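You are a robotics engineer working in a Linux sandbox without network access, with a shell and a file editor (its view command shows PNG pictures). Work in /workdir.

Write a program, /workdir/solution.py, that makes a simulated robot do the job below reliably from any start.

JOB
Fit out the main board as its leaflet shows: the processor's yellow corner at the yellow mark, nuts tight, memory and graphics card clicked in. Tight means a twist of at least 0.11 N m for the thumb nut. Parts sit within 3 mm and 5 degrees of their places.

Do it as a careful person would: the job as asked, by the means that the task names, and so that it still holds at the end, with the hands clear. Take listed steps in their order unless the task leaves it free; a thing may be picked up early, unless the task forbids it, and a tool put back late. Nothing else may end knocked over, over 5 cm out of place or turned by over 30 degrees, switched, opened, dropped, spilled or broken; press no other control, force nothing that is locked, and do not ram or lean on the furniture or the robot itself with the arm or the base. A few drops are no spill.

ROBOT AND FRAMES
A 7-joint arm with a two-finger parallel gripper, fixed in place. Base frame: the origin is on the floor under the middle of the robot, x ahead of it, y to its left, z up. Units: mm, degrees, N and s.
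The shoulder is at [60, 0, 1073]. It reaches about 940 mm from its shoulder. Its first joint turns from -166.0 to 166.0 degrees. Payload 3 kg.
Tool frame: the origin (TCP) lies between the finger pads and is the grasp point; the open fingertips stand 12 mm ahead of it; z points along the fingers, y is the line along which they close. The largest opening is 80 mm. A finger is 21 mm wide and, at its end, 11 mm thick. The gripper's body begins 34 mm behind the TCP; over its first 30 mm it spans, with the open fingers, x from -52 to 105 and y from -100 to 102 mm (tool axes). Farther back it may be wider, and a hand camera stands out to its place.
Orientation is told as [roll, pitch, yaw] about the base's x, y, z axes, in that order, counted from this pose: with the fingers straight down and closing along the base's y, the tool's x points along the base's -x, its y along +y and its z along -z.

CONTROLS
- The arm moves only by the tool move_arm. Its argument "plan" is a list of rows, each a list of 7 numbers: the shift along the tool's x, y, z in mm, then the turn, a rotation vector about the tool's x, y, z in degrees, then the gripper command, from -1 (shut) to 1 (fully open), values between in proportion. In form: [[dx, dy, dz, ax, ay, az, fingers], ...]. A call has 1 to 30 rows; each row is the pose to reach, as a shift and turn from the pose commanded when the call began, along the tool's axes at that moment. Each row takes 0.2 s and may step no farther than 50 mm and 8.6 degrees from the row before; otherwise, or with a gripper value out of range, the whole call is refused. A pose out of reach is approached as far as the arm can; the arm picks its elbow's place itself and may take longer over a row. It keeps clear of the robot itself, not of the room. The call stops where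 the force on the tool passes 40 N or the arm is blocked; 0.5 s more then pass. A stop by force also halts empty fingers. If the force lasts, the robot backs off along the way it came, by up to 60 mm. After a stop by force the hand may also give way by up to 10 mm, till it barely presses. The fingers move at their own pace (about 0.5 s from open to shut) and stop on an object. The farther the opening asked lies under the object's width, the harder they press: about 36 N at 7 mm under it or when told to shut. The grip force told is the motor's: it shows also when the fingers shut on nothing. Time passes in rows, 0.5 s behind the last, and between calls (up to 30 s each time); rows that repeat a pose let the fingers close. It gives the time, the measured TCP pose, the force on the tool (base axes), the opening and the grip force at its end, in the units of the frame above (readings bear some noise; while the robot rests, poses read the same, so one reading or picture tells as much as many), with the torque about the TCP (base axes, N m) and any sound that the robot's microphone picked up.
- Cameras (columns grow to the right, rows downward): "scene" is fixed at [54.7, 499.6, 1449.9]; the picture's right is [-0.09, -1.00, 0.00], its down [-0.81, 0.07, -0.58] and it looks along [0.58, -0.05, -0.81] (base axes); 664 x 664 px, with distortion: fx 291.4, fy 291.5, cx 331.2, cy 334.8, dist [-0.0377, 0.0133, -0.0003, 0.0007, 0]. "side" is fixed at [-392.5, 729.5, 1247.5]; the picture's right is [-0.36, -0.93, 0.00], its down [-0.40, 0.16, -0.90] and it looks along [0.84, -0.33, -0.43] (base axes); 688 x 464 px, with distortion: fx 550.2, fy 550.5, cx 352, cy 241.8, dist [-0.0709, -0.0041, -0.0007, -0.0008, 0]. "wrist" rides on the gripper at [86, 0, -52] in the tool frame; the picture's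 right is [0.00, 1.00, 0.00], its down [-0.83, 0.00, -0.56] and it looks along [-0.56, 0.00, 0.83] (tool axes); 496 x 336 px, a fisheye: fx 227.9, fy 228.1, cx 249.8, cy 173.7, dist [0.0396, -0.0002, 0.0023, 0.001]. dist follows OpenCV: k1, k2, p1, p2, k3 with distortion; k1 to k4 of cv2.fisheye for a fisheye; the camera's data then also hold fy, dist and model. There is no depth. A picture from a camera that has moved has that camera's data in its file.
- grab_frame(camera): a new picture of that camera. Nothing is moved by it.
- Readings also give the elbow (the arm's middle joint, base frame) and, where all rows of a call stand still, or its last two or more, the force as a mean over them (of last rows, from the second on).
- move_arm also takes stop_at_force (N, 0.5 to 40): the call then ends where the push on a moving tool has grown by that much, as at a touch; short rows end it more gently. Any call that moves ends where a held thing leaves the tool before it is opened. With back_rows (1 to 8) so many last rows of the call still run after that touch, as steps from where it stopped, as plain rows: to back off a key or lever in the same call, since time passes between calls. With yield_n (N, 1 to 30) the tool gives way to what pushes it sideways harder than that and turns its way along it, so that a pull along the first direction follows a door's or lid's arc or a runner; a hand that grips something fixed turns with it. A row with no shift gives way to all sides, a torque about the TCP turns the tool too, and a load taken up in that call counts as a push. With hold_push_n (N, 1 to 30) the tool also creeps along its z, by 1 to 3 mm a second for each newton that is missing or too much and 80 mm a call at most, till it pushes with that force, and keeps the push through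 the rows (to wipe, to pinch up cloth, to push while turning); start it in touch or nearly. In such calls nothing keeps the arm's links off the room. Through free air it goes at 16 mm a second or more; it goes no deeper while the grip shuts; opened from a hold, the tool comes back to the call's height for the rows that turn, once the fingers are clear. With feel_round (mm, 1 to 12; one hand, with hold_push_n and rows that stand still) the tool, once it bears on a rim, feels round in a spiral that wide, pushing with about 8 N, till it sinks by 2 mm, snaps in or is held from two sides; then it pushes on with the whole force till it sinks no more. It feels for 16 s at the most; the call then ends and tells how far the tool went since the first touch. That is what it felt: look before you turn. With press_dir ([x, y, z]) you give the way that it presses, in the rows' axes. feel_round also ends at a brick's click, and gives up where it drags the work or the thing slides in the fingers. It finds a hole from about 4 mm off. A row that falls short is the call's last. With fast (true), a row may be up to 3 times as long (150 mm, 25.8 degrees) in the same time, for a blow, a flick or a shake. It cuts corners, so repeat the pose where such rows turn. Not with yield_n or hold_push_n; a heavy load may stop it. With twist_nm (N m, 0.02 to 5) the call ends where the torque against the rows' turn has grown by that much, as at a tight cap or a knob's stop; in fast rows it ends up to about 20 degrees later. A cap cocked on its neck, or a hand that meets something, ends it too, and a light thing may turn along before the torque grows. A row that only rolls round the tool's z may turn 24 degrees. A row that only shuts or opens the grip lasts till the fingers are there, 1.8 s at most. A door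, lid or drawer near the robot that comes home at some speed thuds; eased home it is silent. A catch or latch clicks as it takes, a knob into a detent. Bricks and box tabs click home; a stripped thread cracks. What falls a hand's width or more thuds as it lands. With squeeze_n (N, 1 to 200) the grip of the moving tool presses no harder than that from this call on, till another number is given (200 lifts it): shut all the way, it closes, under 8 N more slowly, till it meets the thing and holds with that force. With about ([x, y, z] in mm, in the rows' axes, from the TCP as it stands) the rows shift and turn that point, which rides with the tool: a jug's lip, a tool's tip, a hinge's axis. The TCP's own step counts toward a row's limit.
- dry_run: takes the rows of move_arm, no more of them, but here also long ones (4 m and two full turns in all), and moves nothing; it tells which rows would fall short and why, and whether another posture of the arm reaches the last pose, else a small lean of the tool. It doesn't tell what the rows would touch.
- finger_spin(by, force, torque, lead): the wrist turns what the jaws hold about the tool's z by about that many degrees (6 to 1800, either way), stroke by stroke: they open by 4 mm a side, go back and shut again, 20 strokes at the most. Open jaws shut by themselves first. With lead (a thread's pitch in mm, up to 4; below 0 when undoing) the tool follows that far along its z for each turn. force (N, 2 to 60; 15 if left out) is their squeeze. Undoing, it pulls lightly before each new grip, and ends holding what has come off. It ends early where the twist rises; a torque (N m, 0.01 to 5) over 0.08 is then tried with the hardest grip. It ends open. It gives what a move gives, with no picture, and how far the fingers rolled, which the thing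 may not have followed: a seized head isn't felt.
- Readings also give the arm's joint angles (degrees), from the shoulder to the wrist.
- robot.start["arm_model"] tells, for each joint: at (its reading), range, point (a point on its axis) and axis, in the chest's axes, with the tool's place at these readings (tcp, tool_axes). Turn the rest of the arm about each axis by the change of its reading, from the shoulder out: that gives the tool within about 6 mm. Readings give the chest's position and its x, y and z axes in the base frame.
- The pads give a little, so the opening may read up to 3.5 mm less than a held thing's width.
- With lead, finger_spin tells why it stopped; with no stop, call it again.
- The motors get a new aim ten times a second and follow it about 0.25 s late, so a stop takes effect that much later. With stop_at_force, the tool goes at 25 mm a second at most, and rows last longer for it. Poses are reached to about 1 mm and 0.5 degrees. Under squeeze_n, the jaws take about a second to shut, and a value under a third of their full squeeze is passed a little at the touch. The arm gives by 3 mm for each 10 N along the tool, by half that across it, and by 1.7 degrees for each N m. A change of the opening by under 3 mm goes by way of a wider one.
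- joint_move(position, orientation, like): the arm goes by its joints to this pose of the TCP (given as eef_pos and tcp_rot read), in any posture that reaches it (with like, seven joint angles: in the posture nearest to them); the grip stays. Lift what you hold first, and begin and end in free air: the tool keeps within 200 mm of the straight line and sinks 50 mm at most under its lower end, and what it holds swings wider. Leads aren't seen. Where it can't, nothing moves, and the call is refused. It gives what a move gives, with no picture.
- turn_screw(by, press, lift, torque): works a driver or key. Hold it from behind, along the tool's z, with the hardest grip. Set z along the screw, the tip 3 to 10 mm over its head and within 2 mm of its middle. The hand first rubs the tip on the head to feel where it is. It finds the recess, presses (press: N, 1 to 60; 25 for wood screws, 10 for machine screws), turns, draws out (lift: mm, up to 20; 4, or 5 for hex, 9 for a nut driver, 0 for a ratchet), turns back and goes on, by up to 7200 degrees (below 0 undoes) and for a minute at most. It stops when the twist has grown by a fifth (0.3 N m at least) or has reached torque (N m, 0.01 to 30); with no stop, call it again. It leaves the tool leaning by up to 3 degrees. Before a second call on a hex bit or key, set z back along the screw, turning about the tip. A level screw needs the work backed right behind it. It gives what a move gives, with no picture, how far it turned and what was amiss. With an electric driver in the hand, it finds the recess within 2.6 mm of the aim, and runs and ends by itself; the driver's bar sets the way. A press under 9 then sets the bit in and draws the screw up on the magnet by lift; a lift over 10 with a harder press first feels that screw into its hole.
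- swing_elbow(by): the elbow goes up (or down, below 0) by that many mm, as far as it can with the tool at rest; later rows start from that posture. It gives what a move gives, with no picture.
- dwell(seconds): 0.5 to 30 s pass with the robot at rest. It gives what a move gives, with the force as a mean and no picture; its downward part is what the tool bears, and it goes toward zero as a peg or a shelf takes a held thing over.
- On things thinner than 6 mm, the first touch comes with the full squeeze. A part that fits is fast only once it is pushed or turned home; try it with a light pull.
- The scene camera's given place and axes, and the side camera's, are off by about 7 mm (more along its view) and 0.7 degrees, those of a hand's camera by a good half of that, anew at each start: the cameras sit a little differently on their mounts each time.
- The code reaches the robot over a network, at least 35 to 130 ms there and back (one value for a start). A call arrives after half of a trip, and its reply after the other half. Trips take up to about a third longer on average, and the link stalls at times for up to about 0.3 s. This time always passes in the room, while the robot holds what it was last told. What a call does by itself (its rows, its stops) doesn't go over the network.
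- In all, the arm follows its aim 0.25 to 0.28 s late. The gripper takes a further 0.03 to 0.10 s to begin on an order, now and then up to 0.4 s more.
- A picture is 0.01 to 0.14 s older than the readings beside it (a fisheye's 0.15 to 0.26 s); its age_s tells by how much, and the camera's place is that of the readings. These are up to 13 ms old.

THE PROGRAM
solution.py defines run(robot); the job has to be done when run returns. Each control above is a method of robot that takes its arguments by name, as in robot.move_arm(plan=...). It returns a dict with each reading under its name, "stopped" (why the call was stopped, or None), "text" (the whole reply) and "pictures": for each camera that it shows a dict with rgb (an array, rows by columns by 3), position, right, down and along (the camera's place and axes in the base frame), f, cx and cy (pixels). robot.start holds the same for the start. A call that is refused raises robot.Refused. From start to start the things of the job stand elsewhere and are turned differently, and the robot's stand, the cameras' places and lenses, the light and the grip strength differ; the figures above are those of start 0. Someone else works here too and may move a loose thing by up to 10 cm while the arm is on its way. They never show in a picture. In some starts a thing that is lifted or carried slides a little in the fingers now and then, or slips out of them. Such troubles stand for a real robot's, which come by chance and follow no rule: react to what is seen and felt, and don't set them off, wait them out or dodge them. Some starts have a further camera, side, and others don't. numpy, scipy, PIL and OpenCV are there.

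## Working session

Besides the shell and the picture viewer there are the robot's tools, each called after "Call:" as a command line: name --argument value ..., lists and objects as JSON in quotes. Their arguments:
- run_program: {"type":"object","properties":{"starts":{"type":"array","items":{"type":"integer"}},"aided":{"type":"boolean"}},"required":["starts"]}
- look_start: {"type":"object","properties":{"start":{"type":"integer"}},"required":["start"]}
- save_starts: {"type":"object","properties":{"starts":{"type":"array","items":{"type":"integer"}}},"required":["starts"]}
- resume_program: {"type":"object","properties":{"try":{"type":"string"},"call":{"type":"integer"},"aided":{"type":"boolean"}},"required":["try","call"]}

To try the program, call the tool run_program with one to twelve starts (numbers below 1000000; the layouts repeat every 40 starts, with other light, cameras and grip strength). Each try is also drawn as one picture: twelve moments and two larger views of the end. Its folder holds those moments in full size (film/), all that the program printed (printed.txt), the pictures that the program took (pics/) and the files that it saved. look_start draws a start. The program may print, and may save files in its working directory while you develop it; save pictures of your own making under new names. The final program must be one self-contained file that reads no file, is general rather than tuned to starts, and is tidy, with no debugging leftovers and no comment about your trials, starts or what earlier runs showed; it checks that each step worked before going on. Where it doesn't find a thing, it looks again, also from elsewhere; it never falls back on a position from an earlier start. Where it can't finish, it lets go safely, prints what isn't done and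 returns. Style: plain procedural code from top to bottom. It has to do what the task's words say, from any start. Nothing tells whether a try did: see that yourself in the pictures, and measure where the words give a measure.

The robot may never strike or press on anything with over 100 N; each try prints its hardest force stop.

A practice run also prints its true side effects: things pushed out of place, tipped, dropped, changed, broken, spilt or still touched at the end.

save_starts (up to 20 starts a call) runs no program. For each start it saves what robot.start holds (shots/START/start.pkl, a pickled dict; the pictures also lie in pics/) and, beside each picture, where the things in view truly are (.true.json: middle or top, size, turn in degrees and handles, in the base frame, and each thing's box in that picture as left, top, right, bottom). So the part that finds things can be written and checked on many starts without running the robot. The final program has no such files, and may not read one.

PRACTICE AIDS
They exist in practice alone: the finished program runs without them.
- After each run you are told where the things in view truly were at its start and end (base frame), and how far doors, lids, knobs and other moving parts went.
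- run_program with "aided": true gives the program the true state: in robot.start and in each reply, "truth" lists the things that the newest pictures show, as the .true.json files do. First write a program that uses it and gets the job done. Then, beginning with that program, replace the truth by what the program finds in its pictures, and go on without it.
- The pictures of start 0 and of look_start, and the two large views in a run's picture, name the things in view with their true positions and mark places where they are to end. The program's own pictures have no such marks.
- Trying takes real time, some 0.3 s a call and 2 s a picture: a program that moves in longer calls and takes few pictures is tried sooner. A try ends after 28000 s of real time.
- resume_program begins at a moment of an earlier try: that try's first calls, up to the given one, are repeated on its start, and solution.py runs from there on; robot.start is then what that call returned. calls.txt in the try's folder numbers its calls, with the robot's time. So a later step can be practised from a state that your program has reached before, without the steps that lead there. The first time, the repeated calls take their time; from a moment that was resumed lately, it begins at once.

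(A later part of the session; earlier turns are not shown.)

```bash
cd /workdir && cat src/50_find.py src/60_handle.py
```

```text
# ---------------------------------------------------------------- finding the things

def rough_places(name, mix, least, size, z):
    """Where a large coloured thing may lie: where it was last seen, by the fixed camera, by sweeping the hand's."""
    if name in state:
        yield state[name][:3, 3]
    middle = np.array([SHOULDER[0] + 300, 0, z])
    scene = make_view(state["robot"].grab_frame(camera="scene")["pictures"]["scene"])
    near = [place for place in patches(scene, middle, 950, mix, least, size)
            if 250 < np.linalg.norm((place - SHOULDER)[:2]) < 950]
    yield from near[:2]
    for yaw in (45, 0, 90, -45):
        spot = carry(shift(*SHOULDER[:2]) @ spin(z=yaw), (620, 0, z))
        yield from patches(look(spot, 400, yaw, 75), spot, 350, mix, least, size, 1)


def board_in_sight(eye):
    """The board's outline, less what the fitted parts and the held one hide."""
    things = fitted_things()
    if state["held"]:
        things.append((state["tool"] @ state["held"]["pose"], PARTS[state["held"]["kind"]]["boxes"]))
    rows = BOARD
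    for pose, boxes in things:
        to_part = inverse(pose) @ state["board"]
        rows = rows[~hidden_by(carry(to_part, eye), carry(to_part, rows[:, :3]), boxes)]
    return rows


def spot_board(view, near):
    """The board's pose in one picture, and the share of its outline that shows there."""
    found = None, 0.0
    for place in patches(view, near, 230, GREEN, 0.15, 170, 1):
        for span, step in ((24, 4), (65, 5)):
            if found[1] < 0.5:
                guesses = search(BOARD, level_poses(place, span, step, range(0, 360, 3)), view, 2.5)
                found = best_fit(board_in_sight, guesses, [view], (8, 8, 8, 0, 0, 5))
    return found


def find_board():
    """Finds the main board from above."""
    for place in rough_places("board", GREEN, 0.15, 170, BOARD_Z):
        for yaw in (0, 40):
            view = look(place, 290, bearing(place) + yaw, 80)
            pose, share = spot_board(view, place)
            if share > 0.4:
                return pose, view
    raise Trouble("the main board was not found")


def calibrate():
    """Finds the board and, by seeing it from all sides, the camera's true place on the hand."""
    told = state["mount"]
    for _ in range(3):
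        board, view = find_board()
        views = [view] + [look(board[:3, 3], distance, bearing(board[:3, 3]) + yaw, dip)
                          for yaw, distance, dip in ((-70, 200, 58), (0, 220, 40), (75, 200, 62), (150, 200, 72))]
        board, _ = fit(BOARD, board, views, (8, 8, 8, 0, 0, 2), (14, 11, 8, 6, 4, 3, 2, 2), (5, 5, 5, 1, 1, 1))
        debug("calibrated", P(board), state["mount"][:3, 3])
        if min(fit(BOARD, board, [view], (0.2, 0.2, 0.2, 0, 0, 0), (2,))[1] for view in views) > 0.45:
            state["board"] = board
            return
        state["mount"] = told
    raise Trouble("the camera could not be calibrated on the main board")


def see_board(view):
    """Brings the board's pose up to date from a picture. Tells whether it lay about where it was before."""
    board, share = fit(board_in_sight, state["board"], [view], (3, 3, 0.1, 0, 0, 1), (8, 5, 3, 2, 2))
    debug("board", D(inverse(state["board"]) @ board), round(share, 2))
    if share > 0.4:
        state["board"] = board
    return share > 0.4


def check_board():
    """Looks at the board from above, and searches for it if it has been moved."""
    place = state["board"][:3, 3]
    if not see_board(look(place, 240, bearing(place), 70)):
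        state["board"] = at_height(find_board()[0], place[2])
        place = state["board"][:3, 3]
        if not see_board(look(place, 220, bearing(place) + 60, 65)):
            raise Trouble("the main board was not found")


def find_holder():
    """Finds the parts holder from above; returns the picture."""
    for place in rough_places("holder", PINK, 0.2, 240, HOLDER_Z):
        for turn in (0, -50):
            view = look(place, 330, bearing(place) + turn, 75)
            for middle in patches(view, place, 250, PINK, 0.2, 240, 1):
                yaws = bearing(middle) - 90 + np.arange(-60, 61, 2)
                guesses = search(HOLDER, level_poses(middle, 70, 5, yaws), view, 4)
                holder, share = best_fit(HOLDER, guesses, [view], (8, 8, 0.1, 0, 0, 4))
                debug("holder", P(holder), round(share, 2))
                if share > 0.35:
                    state["holder"] = holder
                    return view
    raise Trouble("the parts holder was not found")


def sighting(kind, views, patch):
    """The pose, with its share, of a part whose coloured spot lies on the last view's line of sight to a patch."""
    part, view = PARTS[kind], views[-1]
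    spot, _, _, size = part["spot"]
    eye = camera_of(view)[:3, 3]
    guesses = []
    for turn, height, yaw_step in part["rests"]:
        rest = turn @ shift(*-np.array(spot))
        rise = height + carry(turn, spot)[2]
        places = [eye + (patch - eye) * (z + rise - eye[2]) / (patch[2] - eye[2]) for z in (BOARD_Z, HOLDER_Z, TABLE_Z)]
        place = min(places, key=lambda place: abs(ground_under(place) + rise - place[2]))
        poses = level_poses(place, 0.4 * size, max(size / 10, 2), range(0, 360, yaw_step), rest)
        guesses += search(part["outline"], poses, view, 1.5, 1 if len(part["rests"]) > 1 else 2)
    return best_fit(part["outline"], guesses, views, part["slack"])


def hints(kind, view, middle, span, count):
    """Places where a part's coloured spot may show: on the holder's places for it, then on patches of its colour."""
    spot, mix, least, size = PARTS[kind]["spot"]
    for home in PARTS[kind]["homes"]:
        place = carry(state["holder"] @ shift(*home), [spot])
        if np.linalg.norm(place - middle) < span and in_sight(view, place).all():
            yield place[0]
    yield from patches(view, middle, span, mix, least, size, count)


def remember(kind, pose, share):
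    """Notes a loose part, unless it is a fitted one or known better already."""
    known = [part for part in state["loose"] if part["kind"] == kind]
    same = [part for part in known if gap(part["pose"], pose)[0] < 14]
    fitted = [state["board"] @ place for other, place in state["fitted"] if other == kind]
    if share < 0.45 or any(gap(place, pose)[0] < 14 for place in fitted):
        return
    if not same:
        state["loose"].append({"kind": kind, "pose": pose, "share": share})
    elif share > same[0]["share"]:
        same[0].update(pose=pose, share=share)


def forget(part):
    state["loose"] = [other for other in state["loose"] if other is not part]


def wanted(kind):
    """How many parts of a kind are still to be fitted."""
    return sum(other == kind for other, _ in STEPS) - sum(other == kind for other, _ in state["fitted"])


def missing(kind):
    """Tells whether fewer parts of a kind have been seen clearly than are still to be fitted."""
    return sum(part["kind"] == kind and part["share"] > 0.64 for part in state["loose"]) < wanted(kind)


def survey(needed=PARTS, first=()):
    """Looks over the given places, the holder and its surroundings, till the needed kinds of parts are found."""
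    state["loose"] = []
    view = find_holder()
    middle = carry(state["holder"], (0, 0, 20))
    spots = [(-90, -80, 40), (40, -60, -50), (-120, 40, -40), (150, 100, 30), (200, -120, 0), (-250, -100, 0),
             (0, 200, 0), (400, 0, 0)]
    spots = [(place, 0) for place in first] + [(carry(state["holder"], (x, y, 20)), turn) for x, y, turn in spots]
    for index, (place, turn) in enumerate(spots):
        for kind in filter(missing, PARTS):
            for patch in hints(kind, view, middle, 270, wanted(kind) + 3):
                remember(kind, *sighting(kind, [view], patch))
                if not missing(kind):
                    break
        if index > 0 and not any(map(missing, needed)):
            break
        middle = place
        view = look(middle, 230, bearing(middle) + turn, 66)
    ranked = sorted(state["loose"], key=lambda part: -part["share"])
    debug("survey", *["\n   %s %s %.2f" % (p["kind"], P(p["pose"]), p["share"]) for p in ranked])
    state["loose"] = [part for kind in PARTS for part in [p for p in ranked if p["kind"] == kind][:wanted(kind)]]
    state["surveyed"] = True


def loose_parts(kind):
    """The loose parts of a kind; they are searched for if none is known."""
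    for _ in range(2):
        parts = [part for part in state["loose"] if part["kind"] == kind]
        if parts:
            return parts
        survey([kind])
    raise Trouble(f"no {kind} was found")


# ---------------------------------------------------------------- picking up

def grip(x, y, z, yaw, pitch=0.0):
    """The tool in a part's frame: its fingertips' middle at a place, its fingers pointing down the part's z."""
    return shift(x, y, z) @ spin(z=yaw) @ spin(y=pitch) @ DOWNWARD @ shift(z=-12)


def backed(pose, distance):
    return pose @ shift(z=-distance)


def strain(pose):
    """A cost for tool poses at or beyond the arm's limits."""
    return 10 * max(overreach(pose), 0) + 3 * max(abs(wrist_roll(pose) + 45) - 150, 0)


def awkwardness(tool):
    """A cost for coming down to a tool pose, whatever stands in the way."""
    return strain(tool) + strain(raised(tool, 45)) + abs(wrist_roll(tool) + 20) / 30 + lean_of(tool) / 2


def crowding(tool, opening, things):
    """A cost for coming down to a tool pose close by things, or where the hand has met something before."""
    room = room_along([raised(tool, height) for height in (0, 12, 30)], opening, things)
    met = [other for other in state["met"] if gap(other, tool)[0] < 10 and abs(other[:3, 1] @ tool[:3, 1]) > 0.9]
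    return 4 * max(7 - room, 0) + 100 * max(0.5 - room, 0) + 30 * len(met)


def lean_of(tool):
    return tilt_of(tool @ DOWNWARD)


def nut_grip(yaw, pitch, side, depth):
    """The tool in a nut's frame, with the head's middle so far beside the pads' middle and behind their tips."""
    return shift(z=7) @ spin(z=yaw) @ spin(y=pitch) @ DOWNWARD @ shift(side, 0, depth - 12)


# The ways to hold each part, with their costs. A nut that is not held from straight above its head has to be set
# down and taken anew: once if it is far away or lies on its side, twice if it stands on its head.
GRIPS = {
    "processor": [(0, grip(0, 0, -1.5, yaw)) for yaw in (0, 90, 180, 270)],
    "water block": [(abs(pitch) / 3, grip(0, 0, -3 + abs(pitch) / 4, yaw, pitch))
                    for pitch in (0, -8, 8, -16, 16) for yaw in (0, 90, 180, 270)],
    "thumb nut": [(cost, nut_grip(yaw, *form))
                  for cost, form in [(0, (0, 0, 1)), *[(45, (k * p, 0, 1)) for p in (7, 11, 15, 20, 27) for k in (-1, 1)],
                                     (45, (-42, 5, 2)), (110, (90, 0, 5)), (90, (-135, 5, 0)), (90, (160, 0, 1))]
                  for yaw in range(0, 360, 15)],
    "memory stick": [(0, grip(0, 0, 5, 90)), (20, grip(0, 0, 5, 270))],
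    "graphics card": [(0, grip(-8, 0, 24, 0)), (20, grip(8, 0, 24, 180))],
}


def seats(kind, place, holding):
    """The part's possible frames on the board, the handiest for this grip first."""
    yaws = {"water block": (0, 180), "thumb nut": range(0, 360, 20)}.get(kind, (0,))
    return sorted((place @ spin(z=yaw) for yaw in yaws), key=lambda seat: awkwardness(state["board"] @ seat @ holding))


def cheapest(options, extra):
    """The least total cost of options (cost, choice) with a further cost that is slow to tell, and its choice."""
    best = np.inf, None
    for cost, choice in sorted(options, key=lambda option: option[0]):
        if cost < best[0]:
            best = min(best, (cost + extra(choice), choice), key=lambda option: option[0])
    return best


def bystanders(place):
    """Beside the holder, things that the job does not use may stand close to a part."""
    x, y, _ = carry(inverse(state["holder"]), place)
    return [(state["holder"], [block_of(x + np.sign(x) * 122, y, 100, 200, -9, 48)])] if abs(x) > 122.5 else []


def plan_grasp(part, place):
    """The best grip for a loose part: its cost, and the tool in the part's frame."""
    kind, pose, things = part["kind"], part["pose"], obstacles(but=part)
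    opening, unknown = PARTS[kind]["width"] + 12, bystanders(pose[:3, 3])

    def extra(holding):
        cost = crowding(pose @ holding, opening, things) + min(2 * max(-room_along([pose @ holding], opening, unknown), 0), 30)
        return cost if kind == "thumb nut" else cost + strain(state["board"] @ seats(kind, place, holding)[0] @ holding)

    return cheapest([(cost + awkwardness(pose @ holding), holding) for cost, holding in GRIPS[kind]
                     if lean_of(pose @ holding) < 53 and (kind != "thumb nut" or abs((pose @ holding)[2, 1]) < 0.1)], extra)


def see_again(part, views):
    """Brings a loose part's pose up to date from close pictures. Tells by how much it changed."""
    kind, before = part["kind"], part["pose"]
    spot, mix, least, size = PARTS[kind]["spot"]
    found = [fit(PARTS[kind]["outline"], before, views, PARTS[kind]["slack"], (8, 5, 3, 2, 2))]
    if found[0][1] < 0.65 or len(PARTS[kind]["rests"]) > 1:
        for patch in [carry(before, spot), *patches(views[-1], carry(before, spot), 25, mix, least, size, 1)]:
            pose, share = sighting(kind, views, patch)
            found.append((pose, share - 0.03))
    pose, share = max(found, key=lambda option: option[1])
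    debug("see", kind, P(pose), [round(f[1], 2) for f in found])
    if share < 0.48:
        forget(part)
        raise Trouble(f"the {kind} is no longer where it was seen")
    part.update(pose=pose, share=share)
    return gap(before, pose)


def see_held(view):
    """Brings the held part's pose in the hand up to date from a picture; it may have slid since it was gripped."""
    held, tool = state["held"], view["tool"]
    outline = PARTS[held["kind"]]["outline"]
    pose, share = fit(outline, tool @ held["gripped"], [view], (0.4, 0.7, 0.4, 0.5, 0.3, 0.7), (4, 3, 2, 2), axes=tool)
    if share < 0.8 * held["share"]:
        slid = [tool @ shift(x, 0, z) @ held["gripped"] for x in (0, -3, 3) for z in (0, -3, 3, 6, 9)]
        other = best_fit(outline, slid, [view], (1.5, 0.7, 2, 0.7, 1.5, 0.7), reaches=(5, 3, 2, 2), axes=tool)
        debug("slid?", round(share, 2), round(other[1], 2))
        if other[1] > share + 0.12:
            pose, share = other
            held["gripped"] = inverse(tool) @ pose
    debug("held", D(inverse(tool) @ pose @ inverse(held["pose"])), round(share, 2))
    if share < 0.4 or not holds():
        raise Trouble(f"the {held['kind']} is not seen in the hand")
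    held.update(pose=inverse(tool) @ pose, share=max(share, 0.75))


def holds():
    """Tells whether the fingers stand as wide as the held part is."""
    return abs(state["width"] + 1 - PARTS[state["held"]["kind"]]["width"]) < 3


def close_on(tool, name):
    """Lowers the open fingers gently round a thing and shuts them."""
    settle(raised(tool, 40), 1.2)
    if not move(raised(tool, 1), step=4, stop_at_force=6):
        state["met"].append(tool)
        raise Trouble(f"the hand met something on its way to the {name}")
    settle(tool, 0.6)
    set_fingers(0)


def pick_up(kind, place):
    """Takes a loose part of this kind and lifts it clear."""
    part = min(loose_parts(kind), key=lambda part: plan_grasp(dict(part, pose=presumed(part)), place)[0])
    middle, yaw = part["pose"][:3, 3], bearing(part["pose"][:3, 3])
    if kind in ("memory stick", "graphics card"):
        yaw = yaw_of(part["pose"] @ GRIPS[kind][0][1])
    views = [look(middle, 150, yaw + (-55 if wrap(yaw - bearing(middle)) > 0 else 55), 50)]
    see_again(part, views)
    for _ in range(3):
        cost, holding = plan_grasp(part, place)
        debug("grasp", kind, round(cost), D(holding), "tool", P(part["pose"] @ holding @ DOWNWARD))
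        if cost > 260:
            raise Trouble(f"the {kind} cannot be reached where it lies")
        set_fingers(PARTS[kind]["width"] + 12)
        travel(raised(part["pose"] @ holding, 45))
        views.append(snap())
        if np.less(see_again(part, views), (4, 8)).all():
            break
    close_on(part["pose"] @ holding, kind)
    forget(part)
    gripped = inverse(state["tool"]) @ part["pose"]
    state["held"] = {"kind": kind, "pose": gripped, "gripped": gripped, "share": 0.85, "from": part["pose"]}
    brief("shut")
    if not holds():
        raise Trouble(f"the fingers missed the {kind}")
    go(raised(state["aim"], 35), step=6, rest=2)


def let_go(height=45):
    """Opens the fingers a little and draws them up."""
    state["held"] = None
    set_fingers(min(state["width"] + 10, 80))
    go(raised(state["aim"], height), step=15, rest=2)


def set_down(pose):
    """Lowers the held part to a pose till it touches, and leaves it there."""
    kind, tool = state["held"]["kind"], pose @ inverse(state["held"]["pose"])
    travel(raised(tool, 40))
    move(raised(tool, 8), step=4, stop_at_force=6)
    settle(raised(tool, 8), 1.0)
    move(raised(tool, -2.5), step=1.2, stop_at_force=3)
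    brief("set down " + D(inverse(tool) @ state["tool"]))
    let_go()
    state["loose"].append({"kind": kind, "pose": pose, "share": 1.0})


def turn_nut(place):
    """Sets a nut that is held aslant down on the holder: upright if the hand can lean that far, else on its side."""
    held, things = state["held"]["pose"], obstacles()
    askew = np.degrees(np.arctan2(-held[0, 2], -held[2, 2]))
    upright = abs(askew) < 50
    lean = -np.clip(askew, -39, 39) if upright else np.sign(askew) * np.clip(abs(askew), 90, 110) - askew
    spots = [(*PEDESTAL, 9), (45, 0, 6)] * upright + [(x, y, 0) for x in (15, 90) for y in (-75, -50)]
    options = []
    for spot in spots:
        for yaw in range(0, 360, 20):
            pose = spin(z=yaw) @ spin(y=lean) @ DOWNWARD @ held
            pose[:3, 3] = carry(state["holder"], spot)
            pose = raised(pose, pose[2, 3] - lowest_point(pose, [block_of(0, 0, 0, 0, -13, 13)]) + (0 if upright else 6))
            options.append((awkwardness(pose @ inverse(held)), pose))

    def extra(pose):
        state["held"], holding = None, state["held"]
        cost = crowding(pose @ inverse(held), 25, things)
        if not upright:
            lying = frame(pose[:3, 3], (0, 0, np.degrees(np.arctan2(pose[1, 2], pose[0, 2])))) @ spin(y=90)
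            cost += plan_grasp({"kind": "thumb nut", "pose": at_height(lying, HOLDER_Z + 8)}, place)[0]
        state["held"] = holding
        return cost + 5 * max(25 - clearance(pose[None, :3, 3], loose_things(state["loose"])), 0)

    cost, pose = cheapest(options, extra)
    debug("turn nut", round(askew), round(lean), round(cost), P(pose), "tool", P(pose @ inverse(held) @ DOWNWARD))
    set_down(pose)
```

```bash
cd /workdir && cat src/65_drag.py src/70_fit.py dev/tail_common.py build.sh
```

```text
# ---------------------------------------------------------------- bringing things within reach

# Sturdy places to pinch: the board's port block and power socket, and the holder's empty processor stand.
BOARD_HANDLES = [(grip(95.5, y, 9.5, yaw), 17) for y in (-70, -29, 12) for yaw in (90, 270)] + \
                [(grip(-94.5, -42.5, 3.5, yaw), 11) for yaw in (90, 270)]
HOLDER_HANDLES = [(grip(*PEDESTAL, 2.5, yaw), 30) for yaw in (0, 90, 180, 270)]


def drag(name, handles, way):
    """Pinches the board or the holder and slides it over the table, with all that lies on it."""
    things = obstacles()

    def cost(handle):
        tool = state[name] @ handle[0]
        room = room_along([backed(tool, back) for back in (0, 20)], handle[1] + 9, things)
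        return strain(tool) + strain(shift(*way) @ tool) + abs(wrist_roll(tool) + 20) / 30 + 200 * max(0.5 - room, 0)

    holding, width = min(handles, key=cost)
    debug("drag", name, way, round(cost((holding, width))))
    if cost((holding, width)) > 100:
        raise Trouble(f"the {name} cannot be reached")
    set_fingers(width + 9)
    travel(backed(state[name] @ holding, 45))
    close_on(state[name] @ holding, name)
    start = state["tool"][:3, 3]
    arrived = abs(state["width"] + 1 - width) < 3 and move(shift(*way) @ state["aim"], step=5, rest=2, stop_at_force=25)
    brief("dragged")
    moved = shift(*((state["tool"][:3, 3] - start) * (1, 1, 0)))
    if name == "holder":
        for part in state["loose"]:
            part["pose"] = moved @ part["pose"] if on_holder(part["pose"][:3, 3]) else part["pose"]
        state["holder drawn"] = moved @ state["holder drawn"]
    state[name] = moved @ state[name]
    let_go()
    if not arrived:
        raise Trouble(f"the {name} did not slide")


def way_in(tools, points, others):
    """The slide toward the table's front that brings the tool poses within reach, and its points past other things."""
    options = []
    for turn in (0, -15, 15, -30, 30):
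        direction = carry(spin(z=yaw_of(state["holder"]) + turn), (0, -1, 0))
        for length in range(20, 150, 5):
            if max(overreach(shift(*(length * direction)) @ tool) for tool in tools) < -10:
                room = min(clearance(points + step * direction, others) for step in range(5, length + 1, 5))
                options.append((abs(turn) + length + 100 * max(3 - room, 0), length * direction))
                break
    if not options:
        raise Trouble("a place is too far away")
    return min(options, key=lambda option: option[0])[1]


def loose_things(parts):
    return [(part["pose"], PARTS[part["kind"]]["boxes"]) for part in parts]


def fetch_board():
    """Draws the board nearer if a place on it that is still to be filled lies out of reach."""
    tools = [raised(state["board"] @ place @ grips(kind)[0][1], height)
             for kind, place in STEPS[len(state["fitted"]):] for height in (0, 45)]
    if max(map(overreach, tools)) > 0:
        points = carry(state["board"], box_points(BOARD_BOXES[:1], 10))
        way = way_in(tools, points, [(state["holder"], HOLDER_BOXES[:1])] + loose_things(state["loose"]))
        check_board()
        drag("board", BOARD_HANDLES, way)
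        check_board()


def fetch_holder(kind):
    """Draws the holder nearer if a part of this kind stands on it out of reach."""
    parts = [part for part in loose_parts(kind) if on_holder(part["pose"][:3, 3])]
    tools = [backed(part["pose"] @ grips(kind)[0][1], back) for part in parts for back in (0, 45)]
    if tools and max(map(overreach, tools)) > 0:
        points = carry(state["holder"], box_points(HOLDER_BOXES[:1], 10))
        beside = [part for part in state["loose"] if not on_holder(part["pose"][:3, 3])]
        way = way_in(tools, points, [(state["board"], BOARD_BOXES[:1])] + loose_things(beside))
        find_holder()
        drag("holder", HOLDER_HANDLES, way)


def return_holder():
    """Slides the holder back by as much as it was drawn."""
    way = -state["holder drawn"][:3, 3]
    if np.linalg.norm(way) > 10:
        find_holder()
        drag("holder", HOLDER_HANDLES, way)


# ---------------------------------------------------------------- fitting

# For each part: the height over its seat from which it is aimed, how exactly, and the height under which it is in.
ENTRY = {"processor": (5.5, 0.35, 1.4), "water block": (15, 0.7, 4), "thumb nut": (13.5, 0.5, 8.8),
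         "memory stick": (14, 0.6, 7), "graphics card": (14, 0.6, 7)}
PITCH = 0.8  # of the studs' thread
TIGHT = 0.2  # N m


def over(seat, height):
    """The tool's pose with the held part so high over its seat."""
    return raised(state["board"] @ seat, height) @ inverse(state["held"]["pose"])


def offset_from(seat):
    """The held part's frame, told from its seat."""
    return inverse(state["board"] @ seat) @ state["tool"] @ state["held"]["pose"]


def aim_at(seat, height, within):
    """Holds the part exactly over its seat, by pictures that show both."""
    for _ in range(4):
        settle(over(seat, height), within)
        view = snap()
        see_held(view)
        if not see_board(view):
            raise Trouble("the main board is no longer where it was seen")
        debug("aim", D(offset_from(seat)))
        if np.linalg.norm(offset_from(seat)[:2, 3]) < within and offset_from(seat)[2, 3] > height - 2:
            return


def push_down(force, rows, **options):
    send([state["aim"]] * rows, hold_push_n=force, press_dir=list(map(float, -state["aim"][2, :3])), **options)


def set_in(place):
    """Carries the held part to its place and lowers it in. Returns the seat that it took."""
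    kind = state["held"]["kind"]
    aim_height, within, inside = ENTRY[kind]
    for _ in range(3):
        seat = seats(kind, place, inverse(state["held"]["pose"]))[0]
        travel(over(seat, aim_height + 30))
        view = snap()
        see_held(view)
        if see_board(view):
            break
        check_board()
    for attempt in range(4):
        aim_at(seat, aim_height, within)
        move(over(seat, -3), step=1.2, stop_at_force=4)
        brief("down " + D(offset_from(seat)))
        if offset_from(seat)[2, 3] > inside:
            push_down(9 if kind in ("memory stick", "graphics card") else 4, 7)
            brief("lean " + D(offset_from(seat)))
        if offset_from(seat)[2, 3] > inside and attempt:
            push_down(7, 3, feel_round=1.5)
            brief("feel " + D(offset_from(seat)))
        if offset_from(seat)[2, 3] <= inside:
            return seat
        go(raised(state["aim"], aim_height - offset_from(seat)[2, 3]), step=3)
    raise Trouble(f"the {kind} does not go in")


def press_home(seat):
    """Pushes the held part down till its latch has clicked, and eases off."""
    for force in (15, 22, 28):
        push_down(force, 8)
        brief("press " + D(offset_from(seat)))
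        if state["clicked"] and force > 15:
            break
    push_down(2, 3)
    if not state["clicked"]:
        raise Trouble(f"the {state['held']['kind']} did not click in")


def see_fitted(kind, seat, view, heights=(0,)):
    """A part's frame told from its seat, and the share of its outline that shows there."""
    see_board(view)
    place = state["board"] @ seat
    pose, share = best_fit(PARTS[kind]["outline"], [raised(place, z) for z in heights], [view], (1, 1, 2, 1, 1, 1))
    debug("fitted?", kind, D(inverse(place) @ pose), round(share, 2))
    return inverse(place) @ pose, share


def tighten(seat):
    """Spins the nut down its stud till it is tight. The fingertips stay just above the water block."""
    height, yaw = offset_from(seat)[2, 3], yaw_of(state["tool"])
    if tilt_of(state["tool"] @ DOWNWARD) > 3:
        let_go(30)
        yaw = bearing(state["tool"][:3, 3]) + 45
        go(frame(carry(state["board"] @ seat, (0, 0, height + 45)), (0, 0, yaw)) @ DOWNWARD, step=10)
    state["held"] = None
    for _ in range(7):
        set_fingers(24)
        settle(frame(carry(state["board"] @ seat, (0, 0, 17.3 + max(height, 0))), (0, 0, yaw)) @ DOWNWARD, 0.6)
        by = np.clip(360 * (height + 0.8) / PITCH, 300, 1080)
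        reply = note(state["robot"].finger_spin(by=float(by), lead=PITCH, force=20, torque=TIGHT))
        state["aim"], state["fingers"], yaw = state["tool"], state["width"] / 40 - 1, yaw_of(state["tool"])
        brief("spin %d " % by + D(inverse(state["board"] @ seat) @ state["tool"] @ DOWNWARD))
        offset, share = see_fitted("thumb nut", seat, snap(), (0, 2, 4, 6))
        if share < 0.45 or np.linalg.norm(offset[:2, 3]) > 3:
            raise Trouble("the thumb nut is not on its stud")
        height = offset[2, 3]
        if "twist" in (reply["stopped"] or "") and height < 1.2:
            return
    raise Trouble("the thumb nut does not get tight")


def check_fitted(kind, seat):
    """Looks whether a part sits in its place, if need be from a second side."""
    view = snap()
    for turn in (50, -50, None):
        offset, share = see_fitted(kind, seat, view)
        distance, angle = gap(np.eye(4), offset)
        if share > 0.5 and distance < 2.2 and angle < 3.5:
            return
        if turn:
            middle = (state["board"] @ seat)[:3, 3]
            view = look(middle, 170, bearing(middle) + turn, 55)
    raise Trouble(f"the {kind} does not sit in its place")


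def install(kind, place):
    """Takes a part, unless it is held already, and fits it."""
    if not state["held"]:
        fetch_board()
        if kind in ("memory stick", "graphics card"):
            fetch_holder(kind)
        pick_up(kind, place)
    state["clicked"] = False
    seat = set_in(place)
    if kind == "thumb nut":
        tighten(seat)
    elif kind in ("memory stick", "graphics card"):
        press_home(seat)
    let_go()
    check_fitted(kind, seat)
    state["fitted"].append((kind, seat))


# ---------------------------------------------------------------- the job

def recover():
    """After a trouble: frees the hand, rises, and looks where the things are now."""
    where = state["tool"][:3, 3]
    if state["held"] and not holds():
        state["held"] = None
    if not state["held"]:
        set_fingers(min(state["width"] + 10, 80))
    move(raised(state["aim"], max(CLEAR_Z + 20 - where[2], 0)), step=8)
    check_board()
    if not state["held"]:
        set_fingers(80)
        survey([STEPS[len(state["fitted"])][0]], [where * (1, 1, 0) + (0, 0, BOARD_Z)])


def persist(action, *arguments):
    """Does a step, and tries again after a trouble."""
    for attempt in range(6):
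        try:
            if attempt:
                recover()
            return action(*arguments)
        except Trouble as trouble:
            debug("TROUBLE", trouble)
            brief()
            last = trouble
    raise last


def put_back():
    """Sets a held part down where it was taken."""
    if state["held"] and holds():
        tool = state["held"]["from"] @ inverse(state["held"]["pose"])
        travel(raised(tool, 35))
        move(raised(tool, -3), step=2, stop_at_force=4)
    let_go()


def run(robot):
    begin(robot)
    home = state["tool"]
    try:
        calibrate()
        survey()
        for kind, place in STEPS:
            debug("=====", kind)
            persist(install, kind, place)
    except (Trouble, robot.Refused) as trouble:
        left = ", ".join(kind for kind, _ in STEPS[len(state["fitted"]):])
        print(f"Stopped: {trouble}. Not fitted: {left}.")
    try:
        if state["held"]:
            put_back()
        persist(return_holder)
        travel(home)
    except (Trouble, robot.Refused) as trouble:
        print(f"Not tidied up: {trouble}.")


# ======== development hooks
import pickle, time, traceback, glob, os
np.set_printoptions(suppress=True, precision=2, linewidth=200)
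_print = print
_out = open("log.txt", "w", buffering=1)
def debug(*a, **k): _print(*a, file=_out)
def print(*a, **k):
    debug(*a)
    if str(a[0] if a else "").startswith(("Stopped", "Not ", "END")): _print(*a)
LOG = {"views": [], "marks": {}, "calls": 0}
_snap = snap
def snap():
    v = _snap()
    import inspect
    v["tag"] = "/".join(f.function for f in inspect.stack()[1:5][::-1]); v["n"] = len(LOG["views"]); v["time"] = state["reply"]["time"]
    LOG["views"].append(dict(v, image=None, mount=state["mount"], board=state.get("board"), holder=state.get("holder"), held=dict(state["held"]) if state["held"] else None, fitted=list(state["fitted"])))
    print("  #%d t=%.0f"%(v["n"],v["time"]))
    return v
class Counted:
    def __init__(s, r): s.r = r; s.start = r.start; s.Refused = r.Refused
    def __getattr__(s, n):
        f = getattr(s.r, n)
        def g(*a, **k):
            LOG["calls"] += 1
            t = time.time(); r = f(*a, **k); c = LOG.setdefault("real", {}).setdefault(n, [0, 0]); c[0] += 1; c[1] += time.time() - t
            if r.get("heard"): print("   heard", r["heard"], "t", r.get("time"))
            return r
        return g
def plain(): return {k: v for k, v in state.items() if k not in ("robot",)}
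def mark(name):
    import copy
    LOG["marks"][name] = (LOG["calls"], copy.deepcopy({k: (v if k != "reply" else {a: b for a, b in v.items() if a != "pictures"}) for k, v in plain().items()}))
    print("MARK", name, "call", LOG["calls"], "t", state["reply"]["time"])
def restore(robot, run, name):
    L = pickle.load(open(glob.glob(f"/workdir/runs/{run}*/log.pkl")[0], "rb"))
    LOG["calls"], s = L["marks"][name]
    state.update(s); state["robot"] = Counted(robot)
def dump():
    LOG["state"] = {k: v for k, v in plain().items() if k != "reply"}
    pickle.dump(LOG, open("log.pkl", "wb"))
def P(T):
    return "(%.2f %.2f %.2f | yaw %.2f tilt %.2f)" % (*T[:3, 3], yaw_of(T), tilt_of(T))
def D(T): return "(%.2f %.2f %.2f | %.2f %.2f %.2f)" % (*T[:3, 3], *turn_of(T))
def brief(t=""):
    r = state["reply"]
    skip = ('stopped','text','time','eef_pos','tcp_rot','contact_force','mean force','moment','width','gripper_force','joint angles','elbow','chest position','chest axes','pictures','truth','stopped in row',"joints allow a turn about the tool's z of",'stops so far','arm_model')
    print(t, "t", r["time"], "F", r.get("mean force", r["contact_force"]), "M", r["moment"], "w", r["width"], r["gripper_force"], "|", (r["stopped"] or "")[:60], {k: str(v)[:200] for k, v in r.items() if k not in skip and not k.startswith('stopped')} or "")
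def truth(name):
    out = {}
    for cam in ("scene", "side"):
        for t in state["robot"].grab_frame(camera=cam)["truth"]:
            if t["name"] == name: out[tuple(t["centre"])] = shift(*t["centre"]) @ spin(z=t["yaw"])
    return list(out.values())
_run = run
def trial(robot): _run(Counted(robot))
T0 = time.time()
def run(robot):
    try: trial(robot)
    except Exception: traceback.print_exc(file=_out); _print("EXC", traceback.format_exc()[-300:])
    finally:
        print("END real %.0f cpu %.0f" % (time.time() - T0, time.process_time()), {k: (v[0], round(v[1])) for k, v in LOG.get("real", {}).items()}, "fitted", len(state.get("fitted", []))); dump()
#!/bin/bash
# build.sh [tail files...]
cd /workdir; cat src/*.py "$@" > solution.py; python3 -m py_compile solution.py
```

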